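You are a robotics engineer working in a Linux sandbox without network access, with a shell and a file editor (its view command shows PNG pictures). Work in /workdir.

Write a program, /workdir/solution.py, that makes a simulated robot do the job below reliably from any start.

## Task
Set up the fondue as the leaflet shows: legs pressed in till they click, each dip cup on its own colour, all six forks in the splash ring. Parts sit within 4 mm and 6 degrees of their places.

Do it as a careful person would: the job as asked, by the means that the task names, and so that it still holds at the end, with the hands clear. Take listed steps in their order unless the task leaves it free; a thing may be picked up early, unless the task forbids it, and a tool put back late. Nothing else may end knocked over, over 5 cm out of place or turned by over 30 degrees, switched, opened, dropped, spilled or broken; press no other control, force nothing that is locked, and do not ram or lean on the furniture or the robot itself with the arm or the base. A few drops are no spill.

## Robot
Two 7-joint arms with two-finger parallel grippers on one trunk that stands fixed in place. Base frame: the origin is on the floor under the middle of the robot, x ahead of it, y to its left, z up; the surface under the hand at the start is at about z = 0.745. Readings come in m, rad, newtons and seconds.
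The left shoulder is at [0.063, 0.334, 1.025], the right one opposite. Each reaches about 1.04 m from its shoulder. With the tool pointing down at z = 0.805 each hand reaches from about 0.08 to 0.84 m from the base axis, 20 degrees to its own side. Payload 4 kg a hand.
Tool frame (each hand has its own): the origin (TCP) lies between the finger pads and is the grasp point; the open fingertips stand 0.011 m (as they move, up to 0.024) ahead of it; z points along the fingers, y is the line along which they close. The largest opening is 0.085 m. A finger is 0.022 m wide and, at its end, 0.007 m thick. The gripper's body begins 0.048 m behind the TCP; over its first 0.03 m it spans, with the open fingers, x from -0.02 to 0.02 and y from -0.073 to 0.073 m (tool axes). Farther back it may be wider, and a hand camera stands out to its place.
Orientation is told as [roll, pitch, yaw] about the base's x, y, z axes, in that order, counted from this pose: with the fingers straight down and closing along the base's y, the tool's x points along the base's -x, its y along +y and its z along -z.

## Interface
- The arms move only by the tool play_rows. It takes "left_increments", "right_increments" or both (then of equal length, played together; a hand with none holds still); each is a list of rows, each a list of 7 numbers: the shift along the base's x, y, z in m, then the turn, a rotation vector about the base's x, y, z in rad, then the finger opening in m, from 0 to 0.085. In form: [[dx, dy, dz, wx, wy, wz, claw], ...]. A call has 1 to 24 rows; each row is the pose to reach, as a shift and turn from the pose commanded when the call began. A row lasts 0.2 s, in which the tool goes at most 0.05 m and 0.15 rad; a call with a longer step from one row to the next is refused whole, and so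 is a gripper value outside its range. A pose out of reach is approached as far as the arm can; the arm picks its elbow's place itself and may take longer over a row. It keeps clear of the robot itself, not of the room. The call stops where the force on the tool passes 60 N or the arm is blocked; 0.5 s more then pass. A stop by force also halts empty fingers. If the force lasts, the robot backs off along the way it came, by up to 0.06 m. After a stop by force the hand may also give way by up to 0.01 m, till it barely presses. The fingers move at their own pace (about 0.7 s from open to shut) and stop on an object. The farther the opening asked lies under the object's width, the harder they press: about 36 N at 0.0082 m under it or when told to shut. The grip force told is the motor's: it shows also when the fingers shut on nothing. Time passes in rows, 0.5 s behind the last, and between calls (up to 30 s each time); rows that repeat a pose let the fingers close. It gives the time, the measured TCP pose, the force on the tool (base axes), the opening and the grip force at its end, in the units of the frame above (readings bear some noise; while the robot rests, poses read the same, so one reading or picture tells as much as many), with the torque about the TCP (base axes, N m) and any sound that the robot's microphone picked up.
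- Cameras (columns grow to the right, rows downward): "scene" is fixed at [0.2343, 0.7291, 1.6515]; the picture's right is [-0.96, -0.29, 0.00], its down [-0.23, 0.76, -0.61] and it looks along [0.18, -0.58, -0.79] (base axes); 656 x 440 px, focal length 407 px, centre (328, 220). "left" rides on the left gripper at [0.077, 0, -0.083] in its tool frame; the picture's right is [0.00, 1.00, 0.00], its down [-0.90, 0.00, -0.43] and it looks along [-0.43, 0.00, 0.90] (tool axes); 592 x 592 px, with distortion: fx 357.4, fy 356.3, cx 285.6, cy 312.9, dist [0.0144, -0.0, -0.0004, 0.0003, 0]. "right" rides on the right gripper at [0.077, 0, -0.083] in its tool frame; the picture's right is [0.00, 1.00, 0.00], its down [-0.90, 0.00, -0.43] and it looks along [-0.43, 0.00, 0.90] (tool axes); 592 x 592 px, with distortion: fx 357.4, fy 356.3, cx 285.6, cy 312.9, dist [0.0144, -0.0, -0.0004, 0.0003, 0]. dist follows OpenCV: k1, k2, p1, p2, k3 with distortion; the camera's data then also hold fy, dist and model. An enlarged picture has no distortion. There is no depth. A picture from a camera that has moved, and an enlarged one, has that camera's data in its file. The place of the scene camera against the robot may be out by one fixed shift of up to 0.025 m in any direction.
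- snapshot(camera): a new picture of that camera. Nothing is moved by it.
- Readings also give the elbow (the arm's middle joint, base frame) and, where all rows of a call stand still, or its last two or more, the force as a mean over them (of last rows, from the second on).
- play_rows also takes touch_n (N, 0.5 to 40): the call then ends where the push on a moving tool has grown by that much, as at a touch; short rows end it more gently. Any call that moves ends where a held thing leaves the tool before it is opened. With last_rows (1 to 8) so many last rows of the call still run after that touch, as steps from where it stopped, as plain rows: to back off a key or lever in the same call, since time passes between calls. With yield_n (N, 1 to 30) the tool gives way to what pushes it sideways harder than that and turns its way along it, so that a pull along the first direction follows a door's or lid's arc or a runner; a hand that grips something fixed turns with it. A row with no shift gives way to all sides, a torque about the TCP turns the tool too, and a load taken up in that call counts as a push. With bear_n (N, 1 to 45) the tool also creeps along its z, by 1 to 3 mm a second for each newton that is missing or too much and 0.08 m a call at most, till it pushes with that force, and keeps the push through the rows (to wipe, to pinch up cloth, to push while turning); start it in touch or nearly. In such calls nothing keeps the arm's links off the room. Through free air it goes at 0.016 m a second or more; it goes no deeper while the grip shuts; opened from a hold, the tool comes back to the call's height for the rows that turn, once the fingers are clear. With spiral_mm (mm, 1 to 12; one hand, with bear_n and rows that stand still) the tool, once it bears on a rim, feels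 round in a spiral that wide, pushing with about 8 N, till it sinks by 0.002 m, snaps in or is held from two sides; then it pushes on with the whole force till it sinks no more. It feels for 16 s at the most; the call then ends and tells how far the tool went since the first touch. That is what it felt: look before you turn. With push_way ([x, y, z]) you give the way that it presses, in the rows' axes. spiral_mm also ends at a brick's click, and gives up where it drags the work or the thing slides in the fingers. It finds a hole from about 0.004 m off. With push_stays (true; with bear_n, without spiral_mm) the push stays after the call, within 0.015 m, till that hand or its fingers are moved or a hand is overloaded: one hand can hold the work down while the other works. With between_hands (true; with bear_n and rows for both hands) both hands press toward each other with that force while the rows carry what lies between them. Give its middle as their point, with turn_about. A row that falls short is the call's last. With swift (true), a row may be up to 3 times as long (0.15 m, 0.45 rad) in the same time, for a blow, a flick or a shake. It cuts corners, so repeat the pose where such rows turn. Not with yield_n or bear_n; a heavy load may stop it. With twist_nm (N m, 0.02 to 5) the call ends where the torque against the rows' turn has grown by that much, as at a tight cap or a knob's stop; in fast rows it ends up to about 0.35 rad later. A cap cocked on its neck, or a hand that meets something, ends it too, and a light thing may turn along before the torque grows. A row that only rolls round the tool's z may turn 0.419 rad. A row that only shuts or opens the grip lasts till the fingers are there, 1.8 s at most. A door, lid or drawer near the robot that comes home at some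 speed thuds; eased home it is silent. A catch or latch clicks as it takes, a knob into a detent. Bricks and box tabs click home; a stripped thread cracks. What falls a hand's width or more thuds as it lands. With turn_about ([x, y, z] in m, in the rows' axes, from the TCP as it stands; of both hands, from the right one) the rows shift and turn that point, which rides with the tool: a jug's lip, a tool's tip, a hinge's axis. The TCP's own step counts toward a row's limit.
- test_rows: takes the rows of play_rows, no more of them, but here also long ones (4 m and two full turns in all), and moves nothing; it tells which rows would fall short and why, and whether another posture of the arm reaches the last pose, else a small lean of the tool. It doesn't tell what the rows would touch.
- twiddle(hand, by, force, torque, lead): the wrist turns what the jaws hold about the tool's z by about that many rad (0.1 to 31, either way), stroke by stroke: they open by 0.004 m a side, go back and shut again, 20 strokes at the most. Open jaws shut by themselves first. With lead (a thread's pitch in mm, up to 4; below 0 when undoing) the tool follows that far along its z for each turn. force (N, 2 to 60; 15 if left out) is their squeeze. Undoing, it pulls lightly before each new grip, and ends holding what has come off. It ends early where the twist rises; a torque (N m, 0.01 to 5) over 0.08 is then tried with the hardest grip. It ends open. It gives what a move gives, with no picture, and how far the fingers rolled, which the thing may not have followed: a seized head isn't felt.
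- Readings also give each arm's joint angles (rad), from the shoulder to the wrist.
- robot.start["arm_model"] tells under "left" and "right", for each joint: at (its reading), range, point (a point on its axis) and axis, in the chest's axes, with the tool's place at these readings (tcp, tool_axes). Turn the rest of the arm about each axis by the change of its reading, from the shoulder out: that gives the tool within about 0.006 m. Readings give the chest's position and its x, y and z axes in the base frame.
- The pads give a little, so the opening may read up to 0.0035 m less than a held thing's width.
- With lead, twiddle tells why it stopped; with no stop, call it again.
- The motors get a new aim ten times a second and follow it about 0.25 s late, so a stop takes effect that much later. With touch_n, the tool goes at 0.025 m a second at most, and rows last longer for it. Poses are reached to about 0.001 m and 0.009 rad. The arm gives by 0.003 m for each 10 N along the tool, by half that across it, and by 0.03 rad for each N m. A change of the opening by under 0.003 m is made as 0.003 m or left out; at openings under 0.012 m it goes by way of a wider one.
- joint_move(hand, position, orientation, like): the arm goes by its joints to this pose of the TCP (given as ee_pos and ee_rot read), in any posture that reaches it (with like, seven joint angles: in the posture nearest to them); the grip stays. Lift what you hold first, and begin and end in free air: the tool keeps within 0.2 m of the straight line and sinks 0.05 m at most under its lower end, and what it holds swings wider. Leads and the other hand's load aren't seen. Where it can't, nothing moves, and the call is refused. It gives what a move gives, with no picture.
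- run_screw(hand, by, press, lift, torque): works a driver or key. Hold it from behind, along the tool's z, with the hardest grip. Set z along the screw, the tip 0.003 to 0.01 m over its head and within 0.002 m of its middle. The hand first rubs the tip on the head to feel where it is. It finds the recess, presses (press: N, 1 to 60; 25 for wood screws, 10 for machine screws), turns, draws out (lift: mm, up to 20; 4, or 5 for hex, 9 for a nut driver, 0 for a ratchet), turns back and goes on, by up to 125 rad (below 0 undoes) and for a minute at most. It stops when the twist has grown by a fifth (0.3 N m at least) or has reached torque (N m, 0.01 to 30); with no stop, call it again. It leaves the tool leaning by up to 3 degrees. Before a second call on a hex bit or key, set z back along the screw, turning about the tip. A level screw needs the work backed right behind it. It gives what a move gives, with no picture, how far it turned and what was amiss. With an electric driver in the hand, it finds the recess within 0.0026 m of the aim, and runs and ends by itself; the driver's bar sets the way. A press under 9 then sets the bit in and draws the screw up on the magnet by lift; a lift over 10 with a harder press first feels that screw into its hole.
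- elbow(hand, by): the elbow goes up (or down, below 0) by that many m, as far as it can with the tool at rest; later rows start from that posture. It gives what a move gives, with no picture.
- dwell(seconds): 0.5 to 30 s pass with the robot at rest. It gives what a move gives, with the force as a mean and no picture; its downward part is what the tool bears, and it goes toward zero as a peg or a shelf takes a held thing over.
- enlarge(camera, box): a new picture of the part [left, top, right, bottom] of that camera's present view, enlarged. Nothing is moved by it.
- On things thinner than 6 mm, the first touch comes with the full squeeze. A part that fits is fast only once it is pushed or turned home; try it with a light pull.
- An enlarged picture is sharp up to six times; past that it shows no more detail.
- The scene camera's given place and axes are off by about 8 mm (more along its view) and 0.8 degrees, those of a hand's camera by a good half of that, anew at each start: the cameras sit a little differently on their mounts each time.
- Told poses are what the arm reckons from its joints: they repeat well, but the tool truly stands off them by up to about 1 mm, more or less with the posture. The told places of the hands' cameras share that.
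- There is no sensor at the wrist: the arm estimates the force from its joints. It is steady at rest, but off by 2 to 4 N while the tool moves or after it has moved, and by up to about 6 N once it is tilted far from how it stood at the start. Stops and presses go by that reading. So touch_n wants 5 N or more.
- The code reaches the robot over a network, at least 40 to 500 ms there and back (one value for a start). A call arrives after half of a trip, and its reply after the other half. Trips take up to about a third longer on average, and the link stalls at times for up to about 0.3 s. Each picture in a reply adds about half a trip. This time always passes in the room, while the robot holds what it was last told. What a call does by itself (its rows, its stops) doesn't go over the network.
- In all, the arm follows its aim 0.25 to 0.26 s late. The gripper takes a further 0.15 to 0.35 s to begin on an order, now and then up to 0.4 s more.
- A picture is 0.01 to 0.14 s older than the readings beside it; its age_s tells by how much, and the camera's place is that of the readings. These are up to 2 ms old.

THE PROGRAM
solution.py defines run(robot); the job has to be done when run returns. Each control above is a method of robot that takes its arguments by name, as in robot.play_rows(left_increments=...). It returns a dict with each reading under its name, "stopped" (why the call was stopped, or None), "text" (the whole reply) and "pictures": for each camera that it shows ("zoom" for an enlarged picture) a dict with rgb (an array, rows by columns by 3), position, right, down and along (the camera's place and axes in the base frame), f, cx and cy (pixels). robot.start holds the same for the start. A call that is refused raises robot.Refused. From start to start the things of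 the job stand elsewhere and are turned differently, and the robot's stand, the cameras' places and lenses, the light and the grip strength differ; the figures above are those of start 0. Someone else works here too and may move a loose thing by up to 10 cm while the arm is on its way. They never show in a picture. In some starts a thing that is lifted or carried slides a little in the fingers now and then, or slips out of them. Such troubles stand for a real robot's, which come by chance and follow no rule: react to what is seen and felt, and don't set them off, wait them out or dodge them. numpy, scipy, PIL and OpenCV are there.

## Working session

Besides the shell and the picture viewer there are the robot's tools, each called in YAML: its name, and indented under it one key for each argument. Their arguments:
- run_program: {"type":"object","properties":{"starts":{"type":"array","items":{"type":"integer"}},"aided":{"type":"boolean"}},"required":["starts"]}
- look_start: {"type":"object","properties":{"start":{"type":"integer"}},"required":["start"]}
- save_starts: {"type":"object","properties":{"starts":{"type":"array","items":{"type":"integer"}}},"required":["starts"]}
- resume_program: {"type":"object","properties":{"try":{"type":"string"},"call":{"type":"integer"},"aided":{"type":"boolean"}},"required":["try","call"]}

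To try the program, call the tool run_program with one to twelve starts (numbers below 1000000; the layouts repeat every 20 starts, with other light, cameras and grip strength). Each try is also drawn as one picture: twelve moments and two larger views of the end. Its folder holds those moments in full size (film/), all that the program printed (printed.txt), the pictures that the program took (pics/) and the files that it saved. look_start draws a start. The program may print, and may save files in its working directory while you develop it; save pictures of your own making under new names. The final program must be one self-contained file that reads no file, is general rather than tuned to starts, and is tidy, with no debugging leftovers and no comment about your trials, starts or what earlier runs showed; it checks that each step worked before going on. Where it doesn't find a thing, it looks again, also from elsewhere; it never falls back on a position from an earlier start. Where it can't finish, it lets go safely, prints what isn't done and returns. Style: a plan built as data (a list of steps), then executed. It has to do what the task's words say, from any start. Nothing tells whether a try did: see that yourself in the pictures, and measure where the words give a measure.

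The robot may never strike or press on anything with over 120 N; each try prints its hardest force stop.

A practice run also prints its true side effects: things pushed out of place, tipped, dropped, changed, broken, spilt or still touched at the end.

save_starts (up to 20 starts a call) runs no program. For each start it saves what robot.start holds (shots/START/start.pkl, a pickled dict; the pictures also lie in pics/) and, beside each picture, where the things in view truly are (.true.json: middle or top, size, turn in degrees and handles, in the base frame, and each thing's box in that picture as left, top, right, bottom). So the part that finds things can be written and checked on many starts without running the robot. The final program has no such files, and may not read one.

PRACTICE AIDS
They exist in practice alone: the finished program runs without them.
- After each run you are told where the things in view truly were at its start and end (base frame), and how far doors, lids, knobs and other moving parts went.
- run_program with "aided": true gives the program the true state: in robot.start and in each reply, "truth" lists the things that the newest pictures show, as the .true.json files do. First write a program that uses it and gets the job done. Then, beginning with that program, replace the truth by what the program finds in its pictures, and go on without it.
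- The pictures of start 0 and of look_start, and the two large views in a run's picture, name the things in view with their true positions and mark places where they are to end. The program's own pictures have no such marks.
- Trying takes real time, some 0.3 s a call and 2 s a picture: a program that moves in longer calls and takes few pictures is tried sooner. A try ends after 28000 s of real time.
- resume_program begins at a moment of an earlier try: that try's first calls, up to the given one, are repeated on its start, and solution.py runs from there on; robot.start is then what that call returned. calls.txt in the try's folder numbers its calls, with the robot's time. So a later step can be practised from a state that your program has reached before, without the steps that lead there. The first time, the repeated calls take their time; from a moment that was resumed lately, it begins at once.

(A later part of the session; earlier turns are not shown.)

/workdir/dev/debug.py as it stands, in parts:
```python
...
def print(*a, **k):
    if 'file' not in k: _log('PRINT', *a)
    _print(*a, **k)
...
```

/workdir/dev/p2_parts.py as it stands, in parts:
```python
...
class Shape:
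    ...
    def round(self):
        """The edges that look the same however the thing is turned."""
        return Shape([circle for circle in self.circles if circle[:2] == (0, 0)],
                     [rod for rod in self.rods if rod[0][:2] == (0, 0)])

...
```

run_program:
  starts: [0,2,4,5,6,7,8,12]

```text
start 0: the program ran to its end; ended at 402 s after 268 calls; force stops 0; side effects: fondue cup green is still touched; picture: runs/012_start0/film.png
truly, at the start (base frame, m): fondue board middle [0.397, 0.009, 0.755], turned -93.0 degrees; burner cup middle [0.266, 0.283, 0.762], turned -99.0 degrees; flame regulator middle [0.391, 0.237, 0.756], turned 18.0 degrees; pot ring middle [0.327, 0.408, 0.751], turned 1.0 degrees; fondue pot middle [0.339, -0.243, 0.787], turned 1.0 degrees; splash ring middle [0.581, 0.489, 0.756], turned 43.0 degrees; fondue fork middle [0.523, -0.234, 0.842], turned -83.0 degrees; fondue fork middle [0.528, -0.278, 0.842], turned -83.0 degrees; fondue fork middle [0.533, -0.323, 0.842], turned -83.0 degrees; fondue fork middle [0.573, -0.228, 0.842], turned -83.0 degrees; fondue fork middle [0.578, -0.273, 0.842], turned -83.0 degrees; fondue fork middle [0.583, -0.317, 0.842], turned -83.0 degrees; green dip cup middle [0.594, -0.032, 0.765], turned -90.0 degrees; yellow dip cup middle [0.583, 0.052, 0.765], turned -106.0 degrees; blue dip cup middle [0.579, 0.154, 0.765], turned -67.0 degrees; white dip cup middle [0.557, -0.135, 0.765], turned 106.0 degrees
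truly, at the end (base frame, m): fondue board middle [0.397, 0.009, 0.755], turned -93.0 degrees; burner cup middle [0.396, 0.009, 0.77], turned -131.0 degrees; flame regulator middle [0.396, 0.01, 0.79], turned -3.0 degrees; pot ring middle [0.327, 0.408, 0.751], turned 1.0 degrees; fondue pot middle [0.339, -0.243, 0.787], turned 1.0 degrees; splash ring middle [0.581, 0.489, 0.756], turned 43.0 degrees; fondue fork middle [0.523, -0.234, 0.842], turned -83.0 degrees; fondue fork middle [0.528, -0.278, 0.842], turned -83.0 degrees; fondue fork middle [0.533, -0.323, 0.842], turned -83.0 degrees; fondue fork middle [0.573, -0.228, 0.842], turned -83.0 degrees; fondue fork middle [0.578, -0.273, 0.842], turned -83.0 degrees; fondue fork middle [0.583, -0.317, 0.842], turned -83.0 degrees; green dip cup middle [0.352, 0.135, 0.931], turned -34.0 degrees; yellow dip cup middle [0.34, -0.11, 0.773], turned -122.0 degrees; blue dip cup middle [0.453, 0.129, 0.773], turned -70.0 degrees; white dip cup middle [0.44, -0.115, 0.773], turned 118.0 degrees
flame regulator: the part is not in the fingers
flame regulator: the part is not where it was
green dip cup: the board was not found again
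Stopped: the board was not found again

start 2: the program ran to its end; ended at 367 s after 201 calls; force stops 0; side effects: fondue cup white is still touched; picture: runs/012_start2/film.png
truly, at the start (base frame, m): fondue board middle [0.481, 0.089, 0.755], turned -90.0 degrees; burner cup middle [0.349, 0.319, 0.762], turned 26.0 degrees; flame regulator middle [0.462, 0.344, 0.756], turned -93.0 degrees; pot ring middle [0.43, 0.468, 0.751], turned 177.0 degrees; fondue pot middle [0.397, -0.257, 0.787], turned -72.0 degrees; splash ring middle [0.665, 0.473, 0.756], turned 21.0 degrees; fondue fork middle [0.551, -0.165, 0.842], turned -88.0 degrees; fondue fork middle [0.553, -0.21, 0.842], turned -88.0 degrees; fondue fork middle [0.555, -0.255, 0.842], turned -88.0 degrees; fondue fork middle [0.601, -0.163, 0.842], turned -88.0 degrees; fondue fork middle [0.603, -0.208, 0.842], turned -88.0 degrees; fondue fork middle [0.604, -0.253, 0.842], turned -88.0 degrees; green dip cup middle [0.658, -0.02, 0.765], turned 151.0 degrees; yellow dip cup middle [0.671, 0.095, 0.765], turned 71.0 degrees; blue dip cup middle [0.651, 0.183, 0.765], turned -123.0 degrees; white dip cup middle [0.68, -0.151, 0.765], turned -153.0 degrees
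truly, at the end (base frame, m): fondue board middle [0.481, 0.089, 0.755], turned -90.0 degrees; burner cup middle [0.481, 0.09, 0.77], turned -4.0 degrees; flame regulator middle [0.481, 0.09, 0.79], turned -120.0 degrees; pot ring middle [0.43, 0.468, 0.751], turned 177.0 degrees; fondue pot middle [0.397, -0.257, 0.787], turned -72.0 degrees; splash ring middle [0.665, 0.473, 0.756], turned 21.0 degrees; fondue fork middle [0.551, -0.165, 0.842], turned -88.0 degrees; fondue fork middle [0.553, -0.21, 0.842], turned -88.0 degrees; fondue fork middle [0.555, -0.255, 0.842], turned -88.0 degrees; fondue fork middle [0.601, -0.163, 0.842], turned -88.0 degrees; fondue fork middle [0.604, -0.253, 0.842], turned -88.0 degrees; green dip cup middle [0.658, -0.02, 0.765], turned 151.0 degrees; yellow dip cup middle [0.671, 0.095, 0.765], turned 71.0 degrees; blue dip cup middle [0.651, 0.183, 0.765], turned -123.0 degrees; white dip cup middle [0.532, -0.034, 0.931], turned -146.0 degrees; stand leg middle [0.557, 0.09, 0.793], turned -88.0 degrees
white dip cup: the board was not found again
Stopped: the board was not found again

start 4: the program ran to its end; ended at 413 s after 245 calls; force stops 0; side effects: fondue cup green is still touched; picture: runs/012_start4/film.png
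truly, at the start (base frame, m): fondue board middle [0.459, 0.1, 0.755], turned -86.0 degrees; burner cup middle [0.354, 0.406, 0.762], turned 37.0 degrees; flame regulator middle [0.451, 0.325, 0.756], turned -122.0 degrees; pot ring middle [0.362, 0.566, 0.751], turned -5.0 degrees; fondue pot middle [0.378, -0.335, 0.787], turned -78.0 degrees; splash ring middle [0.58, 0.478, 0.756], turned 49.0 degrees; fondue fork middle [0.518, -0.181, 0.842], turned -93.0 degrees; fondue fork middle [0.516, -0.225, 0.842], turned -93.0 degrees; fondue fork middle [0.514, -0.27, 0.842], turned -93.0 degrees; fondue fork middle [0.568, -0.183, 0.842], turned -93.0 degrees; fondue fork middle [0.566, -0.228, 0.842], turned -93.0 degrees; fondue fork middle [0.564, -0.273, 0.842], turned -93.0 degrees; green dip cup middle [0.294, 0.059, 0.765], turned 25.0 degrees; yellow dip cup middle [0.615, 0.157, 0.765], turned -88.0 degrees; blue dip cup middle [0.654, -0.064, 0.765], turned -163.0 degrees; white dip cup middle [0.657, -0.227, 0.765], turned -62.0 degrees
truly, at the end (base frame, m): fondue board middle [0.46, 0.099, 0.755], turned -86.0 degrees; burner cup middle [0.46, 0.1, 0.77], turned -5.0 degrees; flame regulator middle [0.459, 0.1, 0.79], turned -146.0 degrees; pot ring middle [0.362, 0.566, 0.751], turned -5.0 degrees; fondue pot middle [0.378, -0.335, 0.787], turned -78.0 degrees; splash ring middle [0.58, 0.478, 0.756], turned 49.0 degrees; fondue fork middle [0.518, -0.181, 0.842], turned -93.0 degrees; fondue fork middle [0.516, -0.225, 0.842], turned -93.0 degrees; fondue fork middle [0.514, -0.27, 0.842], turned -93.0 degrees; fondue fork middle [0.568, -0.183, 0.842], turned -93.0 degrees; fondue fork middle [0.566, -0.228, 0.842], turned -93.0 degrees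; fondue fork middle [0.564, -0.273, 0.842], turned -93.0 degrees; green dip cup middle [0.401, 0.22, 0.931], turned 104.0 degrees; yellow dip cup middle [0.418, -0.026, 0.773], turned -54.0 degrees; blue dip cup middle [0.5, 0.225, 0.773], turned -159.0 degrees; white dip cup middle [0.517, -0.019, 0.773], turned -43.0 degrees
green dip cup: the board was not found again
Stopped: the board was not found again

start 5: the program ran to its end; ended at 370 s after 239 calls; force stops 0; side effects: fondue cup green is still touched; picture: runs/012_start5/film.png
truly, at the start (base frame, m): fondue board middle [0.397, 0.142, 0.755], turned -85.0 degrees; burner cup middle [0.262, 0.421, 0.762], turned -7.0 degrees; flame regulator middle [0.363, 0.364, 0.756], turned -22.0 degrees; pot ring middle [0.346, 0.591, 0.751], turned -127.0 degrees; fondue pot middle [0.339, -0.213, 0.787], turned -78.0 degrees; splash ring middle [0.574, 0.578, 0.756], turned 107.0 degrees; fondue fork middle [0.585, -0.042, 0.842], turned -89.0 degrees; fondue fork middle [0.585, -0.087, 0.842], turned -89.0 degrees; fondue fork middle [0.586, -0.132, 0.842], turned -89.0 degrees; fondue fork middle [0.635, -0.041, 0.842], turned -89.0 degrees; fondue fork middle [0.635, -0.086, 0.842], turned -89.0 degrees; fondue fork middle [0.636, -0.131, 0.842], turned -89.0 degrees; green dip cup middle [0.585, 0.27, 0.765], turned -175.0 degrees; yellow dip cup middle [0.573, 0.15, 0.765], turned -178.0 degrees; blue dip cup middle [0.634, 0.363, 0.765], turned -118.0 degrees; white dip cup middle [0.619, -0.229, 0.765], turned -112.0 degrees
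truly, at the end (base frame, m): fondue board middle [0.397, 0.142, 0.755], turned -85.0 degrees; burner cup middle [0.396, 0.142, 0.77], turned -47.0 degrees; flame regulator middle [0.396, 0.142, 0.79], turned -55.0 degrees; pot ring middle [0.346, 0.591, 0.751], turned -127.0 degrees; fondue pot middle [0.339, -0.213, 0.787], turned -78.0 degrees; splash ring middle [0.574, 0.578, 0.756], turned 107.0 degrees; fondue fork middle [0.585, -0.042, 0.842], turned -89.0 degrees; fondue fork middle [0.585, -0.087, 0.842], turned -89.0 degrees; fondue fork middle [0.586, -0.132, 0.842], turned -89.0 degrees; fondue fork middle [0.635, -0.041, 0.842], turned -89.0 degrees; fondue fork middle [0.635, -0.086, 0.842], turned -89.0 degrees; green dip cup middle [0.336, 0.26, 0.931], turned 175.0 degrees; yellow dip cup middle [0.358, 0.017, 0.773], turned -158.0 degrees; blue dip cup middle [0.436, 0.269, 0.773], turned -129.0 degrees; white dip cup middle [0.458, 0.025, 0.773], turned -92.0 degrees; stand leg middle [0.472, 0.149, 0.793], turned -117.0 degrees
green dip cup: the board was not found again
Stopped: the board was not found again

start 6: the program ran to its end; ended at 361 s after 240 calls; force stops 0; side effects: fondue cup green is still touched; picture: runs/012_start6/film.png
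truly, at the start (base frame, m): fondue board middle [0.371, 0.133, 0.755], turned -81.0 degrees; burner cup middle [0.362, 0.406, 0.762], turned 89.0 degrees; flame regulator middle [0.273, 0.475, 0.756], turned 54.0 degrees; pot ring middle [0.424, 0.572, 0.751], turned 84.0 degrees; fondue pot middle [0.339, -0.153, 0.787], turned 5.0 degrees; splash ring middle [0.661, 0.522, 0.756], turned -134.0 degrees; fondue fork middle [0.49, -0.1, 0.842], turned -90.0 degrees; fondue fork middle [0.49, -0.145, 0.842], turned -90.0 degrees; fondue fork middle [0.49, -0.19, 0.842], turned -90.0 degrees; fondue fork middle [0.54, -0.1, 0.842], turned -90.0 degrees; fondue fork middle [0.54, -0.145, 0.842], turned -90.0 degrees; fondue fork middle [0.54, -0.19, 0.842], turned -90.0 degrees; green dip cup middle [0.605, 0.059, 0.765], turned -97.0 degrees; yellow dip cup middle [0.566, 0.144, 0.765], turned -96.0 degrees; blue dip cup middle [0.602, 0.258, 0.765], turned -60.0 degrees; white dip cup middle [0.64, -0.062, 0.765], turned 122.0 degrees
truly, at the end (base frame, m): fondue board middle [0.371, 0.133, 0.755], turned -81.0 degrees; burner cup middle [0.371, 0.133, 0.77], turned 54.0 degrees; flame regulator middle [0.371, 0.132, 0.79], turned -21.0 degrees; pot ring middle [0.424, 0.572, 0.751], turned 84.0 degrees; fondue pot middle [0.339, -0.153, 0.787], turned 5.0 degrees; splash ring middle [0.661, 0.522, 0.756], turned -134.0 degrees; fondue fork middle [0.49, -0.1, 0.842], turned -90.0 degrees; fondue fork middle [0.49, -0.145, 0.842], turned -90.0 degrees; fondue fork middle [0.49, -0.19, 0.842], turned -90.0 degrees; fondue fork middle [0.54, -0.1, 0.842], turned -90.0 degrees; fondue fork middle [0.54, -0.145, 0.842], turned -90.0 degrees; fondue fork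 middle [0.54, -0.19, 0.842], turned -90.0 degrees; green dip cup middle [0.302, 0.246, 0.931], turned -34.0 degrees; yellow dip cup middle [0.342, 0.005, 0.773], turned -116.0 degrees; blue dip cup middle [0.401, 0.261, 0.773], turned -75.0 degrees; white dip cup middle [0.44, 0.021, 0.773], turned 145.0 degrees
green dip cup: the board was not found again
Stopped: the board was not found again

start 7: the program ran to its end; ended at 424 s after 222 calls; force stops 0; side effects: fondue trivet is still touched; picture: runs/012_start7/film.png
truly, at the start (base frame, m): fondue board middle [0.482, -0.059, 0.755], turned -94.0 degrees; burner cup middle [0.34, 0.162, 0.762], turned 24.0 degrees; flame regulator middle [0.451, 0.165, 0.756], turned -106.0 degrees; pot ring middle [0.369, 0.329, 0.751], turned -21.0 degrees; fondue pot middle [0.371, -0.379, 0.787], turned -92.0 degrees; splash ring middle [0.637, 0.342, 0.756], turned -71.0 degrees; fondue fork middle [0.495, -0.342, 0.842], turned -85.0 degrees; fondue fork middle [0.499, -0.387, 0.842], turned -85.0 degrees; fondue fork middle [0.502, -0.431, 0.842], turned -85.0 degrees; fondue fork middle [0.545, -0.338, 0.842], turned -85.0 degrees; fondue fork middle [0.549, -0.383, 0.842], turned -85.0 degrees; fondue fork middle [0.552, -0.428, 0.842], turned -85.0 degrees; green dip cup middle [0.674, -0.153, 0.765], turned 142.0 degrees; yellow dip cup middle [0.742, 0.178, 0.765], turned 67.0 degrees; blue dip cup middle [0.678, -0.001, 0.765], turned 158.0 degrees; white dip cup middle [0.664, -0.312, 0.765], turned -151.0 degrees
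truly, at the end (base frame, m): fondue board middle [0.482, -0.059, 0.755], turned -94.0 degrees; burner cup middle [0.482, -0.059, 0.77], turned 20.0 degrees; flame regulator middle [0.483, -0.06, 0.79], turned -123.0 degrees; pot ring middle [0.493, -0.06, 0.985], turned -93.0 degrees; fondue pot middle [0.371, -0.379, 0.787], turned -92.0 degrees; splash ring middle [0.637, 0.342, 0.756], turned -71.0 degrees; fondue fork middle [0.495, -0.342, 0.842], turned -85.0 degrees; fondue fork middle [0.499, -0.387, 0.842], turned -85.0 degrees; fondue fork middle [0.502, -0.431, 0.842], turned -85.0 degrees; fondue fork middle [0.545, -0.338, 0.842], turned -85.0 degrees; fondue fork middle [0.549, -0.383, 0.842], turned -85.0 degrees; fondue fork middle [0.552, -0.428, 0.842], turned -85.0 degrees; green dip cup middle [0.44, 0.065, 0.773], turned 109.0 degrees; yellow dip cup middle [0.426, -0.178, 0.773], turned 33.0 degrees; blue dip cup middle [0.54, 0.059, 0.773], turned 169.0 degrees; white dip cup middle [0.524, -0.184, 0.773], turned -145.0 degrees
white dip cup: the part is not where it was
pot ring: the board was not found again
Stopped: the board was not found again

start 8: the program ran to its end; ended at 389 s after 260 calls; force stops 0; side effects: fondue cup green is still touched; picture: runs/012_start8/film.png
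truly, at the start (base frame, m): fondue board middle [0.375, 0.015, 0.755], turned -91.0 degrees; burner cup middle [0.315, 0.254, 0.762], turned 42.0 degrees; flame regulator middle [0.4, 0.26, 0.756], turned -90.0 degrees; pot ring middle [0.335, 0.446, 0.751], turned -112.0 degrees; fondue pot middle [0.342, -0.295, 0.787], turned 174.0 degrees; splash ring middle [0.532, 0.461, 0.756], turned -76.0 degrees; fondue fork middle [0.493, -0.194, 0.842], turned -87.0 degrees; fondue fork middle [0.496, -0.239, 0.842], turned -87.0 degrees; fondue fork middle [0.498, -0.284, 0.842], turned -87.0 degrees; fondue fork middle [0.543, -0.191, 0.842], turned -87.0 degrees; fondue fork middle [0.546, -0.236, 0.842], turned -87.0 degrees; fondue fork middle [0.548, -0.281, 0.842], turned -87.0 degrees; green dip cup middle [0.56, -0.033, 0.765], turned 126.0 degrees; yellow dip cup middle [0.565, 0.061, 0.765], turned -104.0 degrees; blue dip cup middle [0.584, 0.167, 0.765], turned -71.0 degrees; white dip cup middle [0.668, -0.24, 0.765], turned 89.0 degrees
truly, at the end (base frame, m): fondue board middle [0.375, 0.015, 0.755], turned -91.0 degrees; burner cup middle [0.374, 0.015, 0.77], turned 11.0 degrees; flame regulator middle [0.373, 0.015, 0.79], turned -122.0 degrees; pot ring middle [0.335, 0.446, 0.751], turned -112.0 degrees; fondue pot middle [0.342, -0.295, 0.787], turned 174.0 degrees; splash ring middle [0.532, 0.461, 0.756], turned -76.0 degrees; fondue fork middle [0.493, -0.194, 0.842], turned -87.0 degrees; fondue fork middle [0.496, -0.239, 0.842], turned -87.0 degrees; fondue fork middle [0.498, -0.284, 0.842], turned -87.0 degrees; fondue fork middle [0.543, -0.191, 0.842], turned -87.0 degrees; fondue fork middle [0.546, -0.236, 0.842], turned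 -87.0 degrees; fondue fork middle [0.548, -0.281, 0.842], turned -87.0 degrees; green dip cup middle [0.328, 0.142, 0.931], turned -171.0 degrees; yellow dip cup middle [0.322, -0.107, 0.773], turned -105.0 degrees; blue dip cup middle [0.427, 0.135, 0.773], turned -72.0 degrees; white dip cup middle [0.422, -0.108, 0.773], turned 98.0 degrees
flame regulator: the part is not where it was
green dip cup: the board was not found again
Stopped: the board was not found again

start 12: the program ran to its end; ended at 405 s after 250 calls; force stops 0; side effects: fondue cup yellow is still touched; picture: runs/012_start12/film.png
truly, at the start (base frame, m): fondue board middle [0.559, 0.06, 0.755], turned -90.0 degrees; burner cup middle [0.405, 0.135, 0.762], turned 91.0 degrees; flame regulator middle [0.508, 0.343, 0.756], turned 167.0 degrees; pot ring middle [0.557, 0.516, 0.751], turned 13.0 degrees; fondue pot middle [0.52, -0.284, 0.787], turned 80.0 degrees; splash ring middle [0.793, 0.526, 0.756], turned 146.0 degrees; fondue fork middle [0.64, -0.15, 0.842], turned -90.0 degrees; fondue fork middle [0.64, -0.195, 0.842], turned -90.0 degrees; fondue fork middle [0.64, -0.24, 0.842], turned -90.0 degrees; fondue fork middle [0.69, -0.15, 0.842], turned -90.0 degrees; fondue fork middle [0.69, -0.195, 0.842], turned -90.0 degrees; fondue fork middle [0.69, -0.24, 0.842], turned -90.0 degrees; green dip cup middle [0.738, 0.062, 0.765], turned -56.0 degrees; yellow dip cup middle [0.755, -0.055, 0.765], turned 37.0 degrees; blue dip cup middle [0.73, 0.196, 0.765], turned -167.0 degrees; white dip cup middle [0.804, -0.206, 0.765], turned -156.0 degrees
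truly, at the end (base frame, m): fondue board middle [0.559, 0.06, 0.755], turned -90.0 degrees; burner cup middle [0.559, 0.06, 0.77], turned 91.0 degrees; flame regulator middle [0.559, 0.06, 0.79], turned 150.0 degrees; pot ring middle [0.557, 0.516, 0.751], turned 13.0 degrees; fondue pot middle [0.52, -0.284, 0.787], turned 80.0 degrees; splash ring middle [0.793, 0.526, 0.756], turned 146.0 degrees; fondue fork middle [0.64, -0.15, 0.842], turned -90.0 degrees; fondue fork middle [0.64, -0.195, 0.842], turned -90.0 degrees; fondue fork middle [0.64, -0.24, 0.842], turned -90.0 degrees; fondue fork middle [0.69, -0.15, 0.842], turned -90.0 degrees; fondue fork middle [0.69, -0.195, 0.842], turned -90.0 degrees; green dip cup middle [0.738, 0.062, 0.765], turned -56.0 degrees; yellow dip cup middle [0.509, -0.062, 0.932], turned 37.0 degrees; blue dip cup middle [0.608, 0.182, 0.773], turned -166.0 degrees; white dip cup middle [0.61, -0.062, 0.773], turned -81.0 degrees; stand leg middle [0.635, 0.06, 0.793], turned -78.0 degrees
flame regulator: the part is not in the fingers
flame regulator: the part is not where it was
yellow dip cup: the board was not found again
Stopped: the board was not found again
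```

```bash
cd /workdir; for s in 0 2 7; do grep 'board sure' runs/012_start$s/log.txt | awk '{printf "%s ",$5}'; tail -n1 runs/012_start$s/log.txt; done; f(){ grep -B$3 -A$4 "$2" runs/$1/log.txt | grep -v 'board sure' | cut -c1-150; echo; }; f 012_start0 'not in the fingers' 6 0;  f 012_start12 'not in the fingers' 6 0; grep -h 'REG' runs/012_start{0,12,8}/log.txt | grep -v inspect | sed 's/.*\(REG([0-9,]*)\).*/\1/' | cut -c1-120; echo; for s in 0 2 4 5 6 7 8 12; do echo $s $(grep '  load' runs/012_start$s/log.txt | sed 's/.*slid \[\(.*\)\] turned deg \[\(.*\)\] foot.*/\1 \2/' | awk '{printf "%.0f/%.0f/%.0f ",$1,$3,$5}'); done
```

```text
0.85 0.80 0.88 0.80 0.82 0.65 0.65 0.65 0.38 0.42 0.43 0.19 0.64 0.20 0.63 0.21 0.64 0.20 0.64 0.21 0.64 0.21 0.64 0.20 0.64 0.21 0.64 0.20 0.56 0.20 0.43 0.23 0.32  402.3 c268 peak MB 310 cpu 48
0.84 0.83 0.78 0.79 0.38 0.24 0.69 0.23 0.70 0.23 0.70 0.23 0.71 0.23 0.70 0.23 0.70 0.23 0.70 0.24 0.70 0.23 0.70 0.22 0.70 0.23 0.70 0.24 0.68 0.23 0.63 0.27 0.17  366.4 c201 peak MB 311 cpu 44
0.79 0.78 0.69 0.70 0.69 0.69 0.66 0.66 0.29 0.66 0.38 0.44 0.27 0.24  423.0 c222 peak MB 312 cpu 33
 100.6 c48      . play_ l  [398.3   8.9 868.4] F [-0.7, 0.1, -0.6] w 47.9 q3 -0.04 q7 2.543 
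 102.2 c49      . joint l  [391.3 237.1 866.7] F [-0.5, -0.8, 1.0] w 47.9 q3 -0.042 q7 2.55 
 104.4 c50      . play_ l  [390.5 236.6 829.7] F [0.4, 1.0, 2.0] w 47.9 q3 -0.044 q7 2.536 
 105.2 c51    locate REGULATOR sure 0.87 d [ 0.6  0.6 -0. ] dyaw -0.0 [391.5 237.3 745. ] yaw -12.4 tilt 0.0 [29]
 105.2 c52      . play_ l {'touch_n': 7} [391.1 237.6 780.2] F [0.4, 0.6, 1.7] w 47.5 q3 -0.042 q7 2.517 
 108.0 c53      . play_ l  [391.1 237.5 780.3] F [0.2, 0.8, 1.7] w 0.0 q3 -0.042 q7 2.517 
 109.5 c53 PRINT flame regulator: the part is not in the fingers

 103.1 c48      . play_ l  [558.9  59.3 867.2] F [-0.7, -0.3, 0.6] w 48.0 q3 0.005 q7 2.639 
 104.6 c49      . joint l  [507.1 342.8 866.7] F [-1.2, -0.1, 0.2] w 48.5 q3 -0.03 q7 2.602 
 106.8 c50      . play_ l  [507.1 343.2 829.9] F [-0.7, -0.3, 1.3] w 48.5 q3 -0.035 q7 2.595 
 107.6 c51    locate REGULATOR sure 0.82 d [-0.   0.7  0. ] dyaw -0.0 [507.2 343.7 745. ] yaw -13.3 tilt 0.0 [29]
 107.6 c52      . play_ l {'touch_n': 7} [507.1 343.7 780.5] F [-1.9, 0.2, 0.6] w 48.0 q3 -0.038 q7 2.583 
 110.5 c53      . play_ l  [507.1 343.7 780.6] F [-2.0, 0.2, 0.6] w 0.0 q3 -0.038 q7 2.583 
 112.2 c53 PRINT flame regulator: the part is not in the fingers

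REG(391,237)
 105.2 c51    locate REGULATOR sure 0.87 d [ 0.6  0.6 -0. ] dyaw -0.0 [391.5 237.3 745. ] yaw -12.4 tilt 0.0 [29]
 111.6 c56    locate REGULATOR sure 0.01 d [-3.2 -4.5 -0. ] dyaw 1.9 [388.4 232.8 745. ] yaw -10.6 tilt 0.0 [30]
REG(430,278)
 144.7 c78    locate REGULATOR sure 0.87 d [ 0.6  0.7 -0. ] dyaw 0.1 [430.5 278.4 745. ] yaw -13.5 tilt 0.0 [39]
REG(507,343)
 107.6 c51    locate REGULATOR sure 0.82 d [-0.   0.7  0. ] dyaw -0.0 [507.2 343.7 745. ] yaw -13.3 tilt 0.0 [29]
 114.5 c56    locate REGULATOR sure 0.00 d [3.3 2.  0. ] dyaw -2.0 [510.5 345.7 745. ] yaw -15.2 tilt 0.0 [30]
REG(589,298)
 155.4 c78    locate REGULATOR sure 0.85 d [-0.7  0.1  0. ] dyaw 0.1 [588.6 298.1 745. ] yaw -13.3 tilt 0.0 [39]
REG(400,261)
 104.4 c51    locate REGULATOR sure 0.13 d [ 4.5 -3.2  0. ] dyaw 2.3 [404.1 257.4 745. ] yaw 2.4 tilt 0.0 [29]
REG(334,323)
 138.2 c73    locate REGULATOR sure 0.86 d [ 0.3 -0.1  0. ] dyaw -0.1 [334.6 323.2 745. ] yaw 4.6 tilt 0.0 [38]

0 -1/1/-0 0/-0/1 1/-0/-0 0/-0/0 1/-1/-0 -0/-0/0 -0/0/0 -0/1/2 -0/0/0 -0/0/-0 0/0/0 0/-0/0 -0/0/-0 0/0/-0 -0/0/-0 0/-0/0 -0/0/-0 0/-0/0 0/-0/0 0/0/-0 -0/0/-0
2 0/-0/-0 0/-0/0 0/-0/-0 0/-1/-0 0/-0/-0 0/0/-0 -0/0/-0 0/-0/0 0/-0/0 -0/0/-0 -0/0/-0 0/-0/-0 -0/0/-0 -0/0/-0 -0/0/0 0/-0/0 -0/0/-0 0/-0/0 -0/0/0
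4 0/-0/-0 0/-1/0 1/-1/-0 0/-1/-0 1/-1/-0 0/-0/-0 0/-0/-0 -0/0/0 0/-0/0 0/-0/0 -0/0/-0 0/-0/0 0/-0/0 -0/0/-0 0/-0/0 -0/0/-0 0/-0/0 -0/0/-0 0/-0/-0 -0/0/-0 -0/0/-0
5 -1/1/-0 0/-0/0 0/0/0 1/-1/-0 1/-1/-0 0/0/-0 0/0/-0 0/-0/-0 -0/0/-0 -0/0/-0 0/0/-0 0/-0/0 -0/0/-0 -0/0/-0 -0/0/-0 0/-0/0 0/-0/0 -0/0/-0 0/-0/0 -0/0/-0
6 -0/-0/-0 -0/-1/1 0/-1/0 0/-1/-0 0/-1/-0 -0/-0/0 0/-0/0 -0/-0/0 -0/-0/-0 -0/-0/-0 -0/0/-0 0/-0/-0 0/-0/0 -0/0/-0 -0/0/-0 0/-0/0 0/-0/0 0/0/-0 0/0/-0 -0/0/-0
7 -1/1/-0 0/-0/0 0/-0/-0 0/-1/-0 1/-1/-0 0/0/-0 0/-0/-0 -1/0/-0 -0/0/0 0/-0/-0 0/0/0
8 -1/1/-1 -0/-0/0 0/-0/0 0/-1/-0 0/-0/0 -1/-1/1 -0/0/-0 0/0/-0 -0/-0/0 0/-0/0 -0/0/-0 0/-0/0 -0/0/-0 0/-0/0 0/-0/0 -0/0/-0 0/-0/0 0/-0/0 -0/0/-0 -0/0/-0
12 -0/0/-1 0/-1/-0 1/-1/-0 1/-1/-0 0/-0/0 1/0/-0 -0/-0/0 0/0/-0 0/-0/0 -0/0/0 -0/0/-0 -0/0/-0 0/-0/0 0/0/0 0/-0/0 -0/0/-0 -0/0/0 0/0/-0 -0/0/-0
```

```bash
cd /workdir && cat > dev/stats.py <<'E'
import re,sys,glob,collections
W=collections.defaultdict(list); P=[]
for f in sorted(sum([glob.glob(f'runs/{a}*/log.txt') for a in sys.argv[1:]],[])):
    L=open(f).read().split('\n'); step=None
    for i,l in enumerate(L):
        if 'STEP' in l: step=[w for w in l.split('STEP ')[1].split(' ') if w in('burner','regulator','leg','dip','ring','pot','splash','fork')]; step=' '.join(step); n=0
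        if "'touch_n': 7" in l and step and n==0:
            n=1; m=re.search(r' w (\S+)',L[i+1]); m2=re.search(r' w (\S+)',L[i+2])
            if m and m2: W[step].append((float(m[1]),float(m2[1])))
        if "'touch_n': 2" in l or "'touch_n': 3" in l:
            z=lambda s: float(re.search(r'\[ *\S+ +\S+ +(\S+) *\]',s)[1])
            P.append(f"{re.search(r'touch_n.: (..)',l)[1]}:{z(l)-z(L[i-1]):.1f}{'s' if 'snap' in l else ''}" if '   . ' in L[i-1] else '?')
for k,v in W.items(): print(k,len(v),sorted(set(a for a,b in v)),sorted(set(round(b-a,1) for a,b in v)))
print(*P)
E
python3 dev/stats.py 010 012; grep -m1 -B2 -A1 "'touch_n': 20" runs/012_start2/log.txt | cut -c1-420
```

```text
burner 12 [56.8, 57.1, 57.3, 57.6, 57.8, 57.9, 58.0, 58.1] [0.0]
regulator 13 [26.2, 26.6, 27.1, 27.2, 27.4, 27.5, 27.6, 28.1] [-6.5, 0.0]
leg 36 [13.4, 13.6, 13.7, 13.9, 14.0, 14.1] [0.0]
dip 44 [51.6, 51.7, 51.8, 52.0, 52.1, 52.2, 52.4, 52.5, 52.8, 52.9, 53.1, 53.2, 53.3, 53.6, 53.8] [0.0]
pot ring 5 [8.3, 8.7, 8.8, 8.9, 9.2] [0.0]
pot 4 [4.3, 4.8, 4.9] [0.0]
splash ring 4 [56.6, 56.9] [0.0]
fork 10 [13.2, 13.3, 13.7] [-0.4, 0.0]
20:-1.2s 20:-1.4s 20:-1.2s 20:-1.1s 20:-1.5s 20:-1.2s 20:-21.6s 20:-3.7s 20:-22.4s 20:-1.1s 20:-1.3s 20:-1.1s 20:-1.2s 20:-1.4s 20:-1.0s 20:-1.6s 20:-2.0s 20:-1.5s 20:-1.2s 20:-1.2s 20:-1.4s 20:-1.1s 20:-1.3s 20:-1.4s 20:-1.7s 20:-1.5s 20:-1.2s 20:-1.5s 20:-19.9s 20:-1.5s 20:-19.6s 20:-1.4s 20:-1.6s 20:-1.4s 20:-1.5s 20:-1.2s
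 159.2 c74      . play_ l  [443.6  23.7 835.9] F [0.5, 0.1, 0.0] w 13.7 q3 -0.028 q7 2.175 
 161.9 c75      . play_ l {'touch_n': 7} [443.   23.4 816.5] F [-0.1, 1.2, 2.4] w 13.7 q3 -0.033 q7 2.168 ["stopped in row 9 (left hand): the force on the tool changed by as much as was asked; the commanded pose now lies on the row's line, as far along as th"]
 164.6 c76      . play_ l {'touch_n': 20} [443.4  23.1 815.3] F [-1.0, 2.0, 2.5] w 13.7 q3 -0.038 q7 2.164 ['heard: snap', "stopped in row 10 (left hand): the force on the tool changed by as much as was asked; the commanded pose now lies on the row's line, as far along as t"]
 167.4 c76    let go at [443.   23.4 753.7] yaw -14.5 tilt 0.2 level 8.7
```

```bash
cd /workdir && for f in runs/01[02]*/log.txt; do awk -v f=$f '/touch_n.: 20/{ if (match(prev,/\[[^]]*\]/)) {split(substr(prev,RSTART+1,RLENGTH-2),a," ")}; match($0,/\[[^]]*\]/); split(substr($0,RSTART+1,RLENGTH-2),b," "); if (a[3]-b[3]>3) {print f; print pp; print prev; print $0; getline; print; n++} } {pp=prev; prev=$0}' $f; done | cut -c1-210; grep -h 'inspect LEG' runs/01[02]*/log.txt | sed 's/.*off//' | awk '{printf "%s", $0} NR%4==0{print ""}' | sed 's/dyaw -\?0.0//g'
```

```text
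runs/010_start3/log.txt
 142.9 c74      . play_ l  [410.5  10.6 835.4] F [-0.4, -0.1, -0.9] w 13.9 q3 0.014 q7 2.089 
 144.8 c75      . play_ l {'touch_n': 7} [410.7  10.6 816.4] F [-0.8, -0.1, 0.6] w 13.9 q3 0.007 q7 2.086 ["stopped in row 10 (left hand): the force on the tool changed by as much as was asked; the commanded po
 147.5 c76      . play_ l {'touch_n': 20} [412.2  10.9 794.8] F [-3.5, 3.5, 16.0] w 13.7 q3 -0.002 q7 2.087 ['heard: snap']
 152.4 c76    let go at [411.1  10.3 733.4] yaw -11.5 tilt 0.2 level -11.6
runs/010_start3/log.txt
 171.0 c90      . play_ l  [402.8 142.2 835.2] F [-0.9, -1.5, -0.1] w 13.9 q3 -0.058 q7 2.033 
 173.0 c91      . play_ l {'touch_n': 7} [402.9 141.8 817.1] F [-1.7, -1.6, 0.1] w 13.9 q3 -0.059 q7 2.026 ["stopped in row 10 (left hand): the force on the tool changed by as much as was asked; the commanded p
 175.6 c92      . play_ l {'touch_n': 20} [402.4 141.8 813.4] F [-1.4, -0.4, 0.0] w 13.7 q3 -0.063 q7 2.019 ['heard: snap', "stopped in row 10 (left hand): the force on the tool changed by as much as was asked;
 178.4 c92    let go at [402.  141.2 751.8] yaw 3.0 tilt 0.1 level 6.8
runs/010_start3/log.txt
 200.2 c110      . play_ l  [520.3  82.1 835.6] F [-2.8, 0.0, -3.2] w 13.9 q3 -0.049 q7 2.044 
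 202.2 c111      . play_ l {'touch_n': 7} [520.2  82.6 816.9] F [-0.6, -0.1, 1.7] w 13.9 q3 -0.052 q7 2.04 ["stopped in row 9 (left hand): the force on the tool changed by as much as was asked; the commanded po
 204.7 c112      . play_ l {'touch_n': 20} [521.2  83.5 794.5] F [-1.6, 2.4, 12.9] w 13.7 q3 -0.052 q7 2.032 ['heard: snap']
 209.6 c112    let go at [521.2  82.9 732.9] yaw -26.7 tilt 0.2 level -12.1
runs/012_start6/log.txt
 164.7 c90      . play_ l  [323.9 190.9 835.2] F [-0.7, 0.0, 0.3] w 14.1 q3 -0.017 q7 2.499 
 166.2 c91      . play_ l {'touch_n': 7} [323.9 191.4 816.3] F [-0.3, -0.7, 1.4] w 14.1 q3 -0.021 q7 2.494 ["stopped in row 9 (left hand): the force on the tool changed by as much as was asked; the commanded po
 168.6 c92      . play_ l {'touch_n': 20} [324.4 192.  796.4] F [-1.0, -0.5, -6.6] w 14.1 q3 -0.024 q7 2.482 ['heard: snap', "stopped in row 20 (left hand): the force on the tool changed by as much as was asked
 173.2 c92    let go at [324.  192.3 735.3] yaw -20.5 tilt 0.1 level -9.7
runs/012_start7/log.txt
 164.2 c74      . play_ l  [ 439.9 -122.3  836.4] F [2.7, -1.7, 0.7] w 13.6 q3 -0.066 q7 2.559 
 166.4 c75      . play_ l {'touch_n': 7} [ 440.  -122.5  817.2] F [2.4, -2.8, 2.8] w 13.6 q3 -0.044 q7 2.569 ["stopped in row 10 (left hand): the force on the tool changed by as much as was asked; the commanded
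 169.2 c76      . play_ l {'touch_n': 20} [ 442.9 -123.2  797.6] F [-0.5, 3.7, 17.3] w 13.6 q3 -0.049 q7 2.564 ['heard: snap']
 174.1 c76    let go at [ 443.6 -123.2  735.3] yaw -33.6 tilt 0.7 level -9.7
 [-0.2  0.1  0.3]  tilt 0.1 [35] [ 0.4 -0.8  0.4]  tilt 0.2 [39] [ 0.  -0.2  0.4]  tilt 0.3 [43] [0.3 0.2 0.1]  tilt 0.1 [44]
 [-0.6 -0.6  0.4]  tilt 0.5 [48] [-0.  -0.1  0.3]  tilt 0.2 [52] [ 0.1 -0.1  0.3]  tilt 0.1 [35] [ 0.1 -0.1  0.1]  tilt 0.2 [39]
 [-0.1 -0.   0.6]  tilt 0.1 [45] [ 0.   0.1 -0.2]  tilt 0.1 [35] [ 0.5 -0.   0.1]  tilt 0.1 [39] [ 0.3 -0.  -0.1]  tilt 0.2 [43]
 [ 0.4 -0.   0.3]  tilt 0.1 [45] [ 0.5 -0.4  0.6]  tilt 0.2 [49] [0.5 0.1 0.3]  tilt 0.2 [53] [ 0.9  0.3 -0.2]  tilt 0.1 [45]
 [ 0.1  1.  -0. ]  tilt 0.3 [49] [-0.9 -0.1 -0.1]  tilt 0.3 [53] [ 0.6  0.3 -0. ]  tilt 0.1 [35] [ 0.7 -0.3 -0.1]  tilt 0.1 [39]
 [-0.1 -0.1  0.1]  tilt 0.1 [43] [ 0.  -0.3  0.2]  tilt 0.1 [35] [0.2 0.2 0.1]  tilt 0.1 [39] [ 0.2 -0.3  0.4]  tilt 0.1 [43]
 [ 0.7  0.3 -0.4]  tilt 0.2 [35] [ 0.2  0.5 -0. ]  tilt 0.1 [39] [-0.  0.  0.]  tilt 0.2 [43] [ 0.  -0.5  0.1]  tilt 0.1 [35]
 [-0.1  0.4  0.3]  tilt 0.1 [39] [-0.4 -0.2  0.4]  tilt 0.2 [43] [ 0.1 -0.2  0.4]  tilt 0.1 [35] [-0.   0.   0.1]  tilt 0.1 [39]
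 [ 0.2 -0.2  0.2]  tilt 0.1 [43] [ 1.2  0.6 -0.7]  tilt 0.5 [44] [ 1.3 -0.5 -0.6]  tilt 0.5 [48] [ 1.  -1.  -0.4]  tilt 0.4 [52]
```

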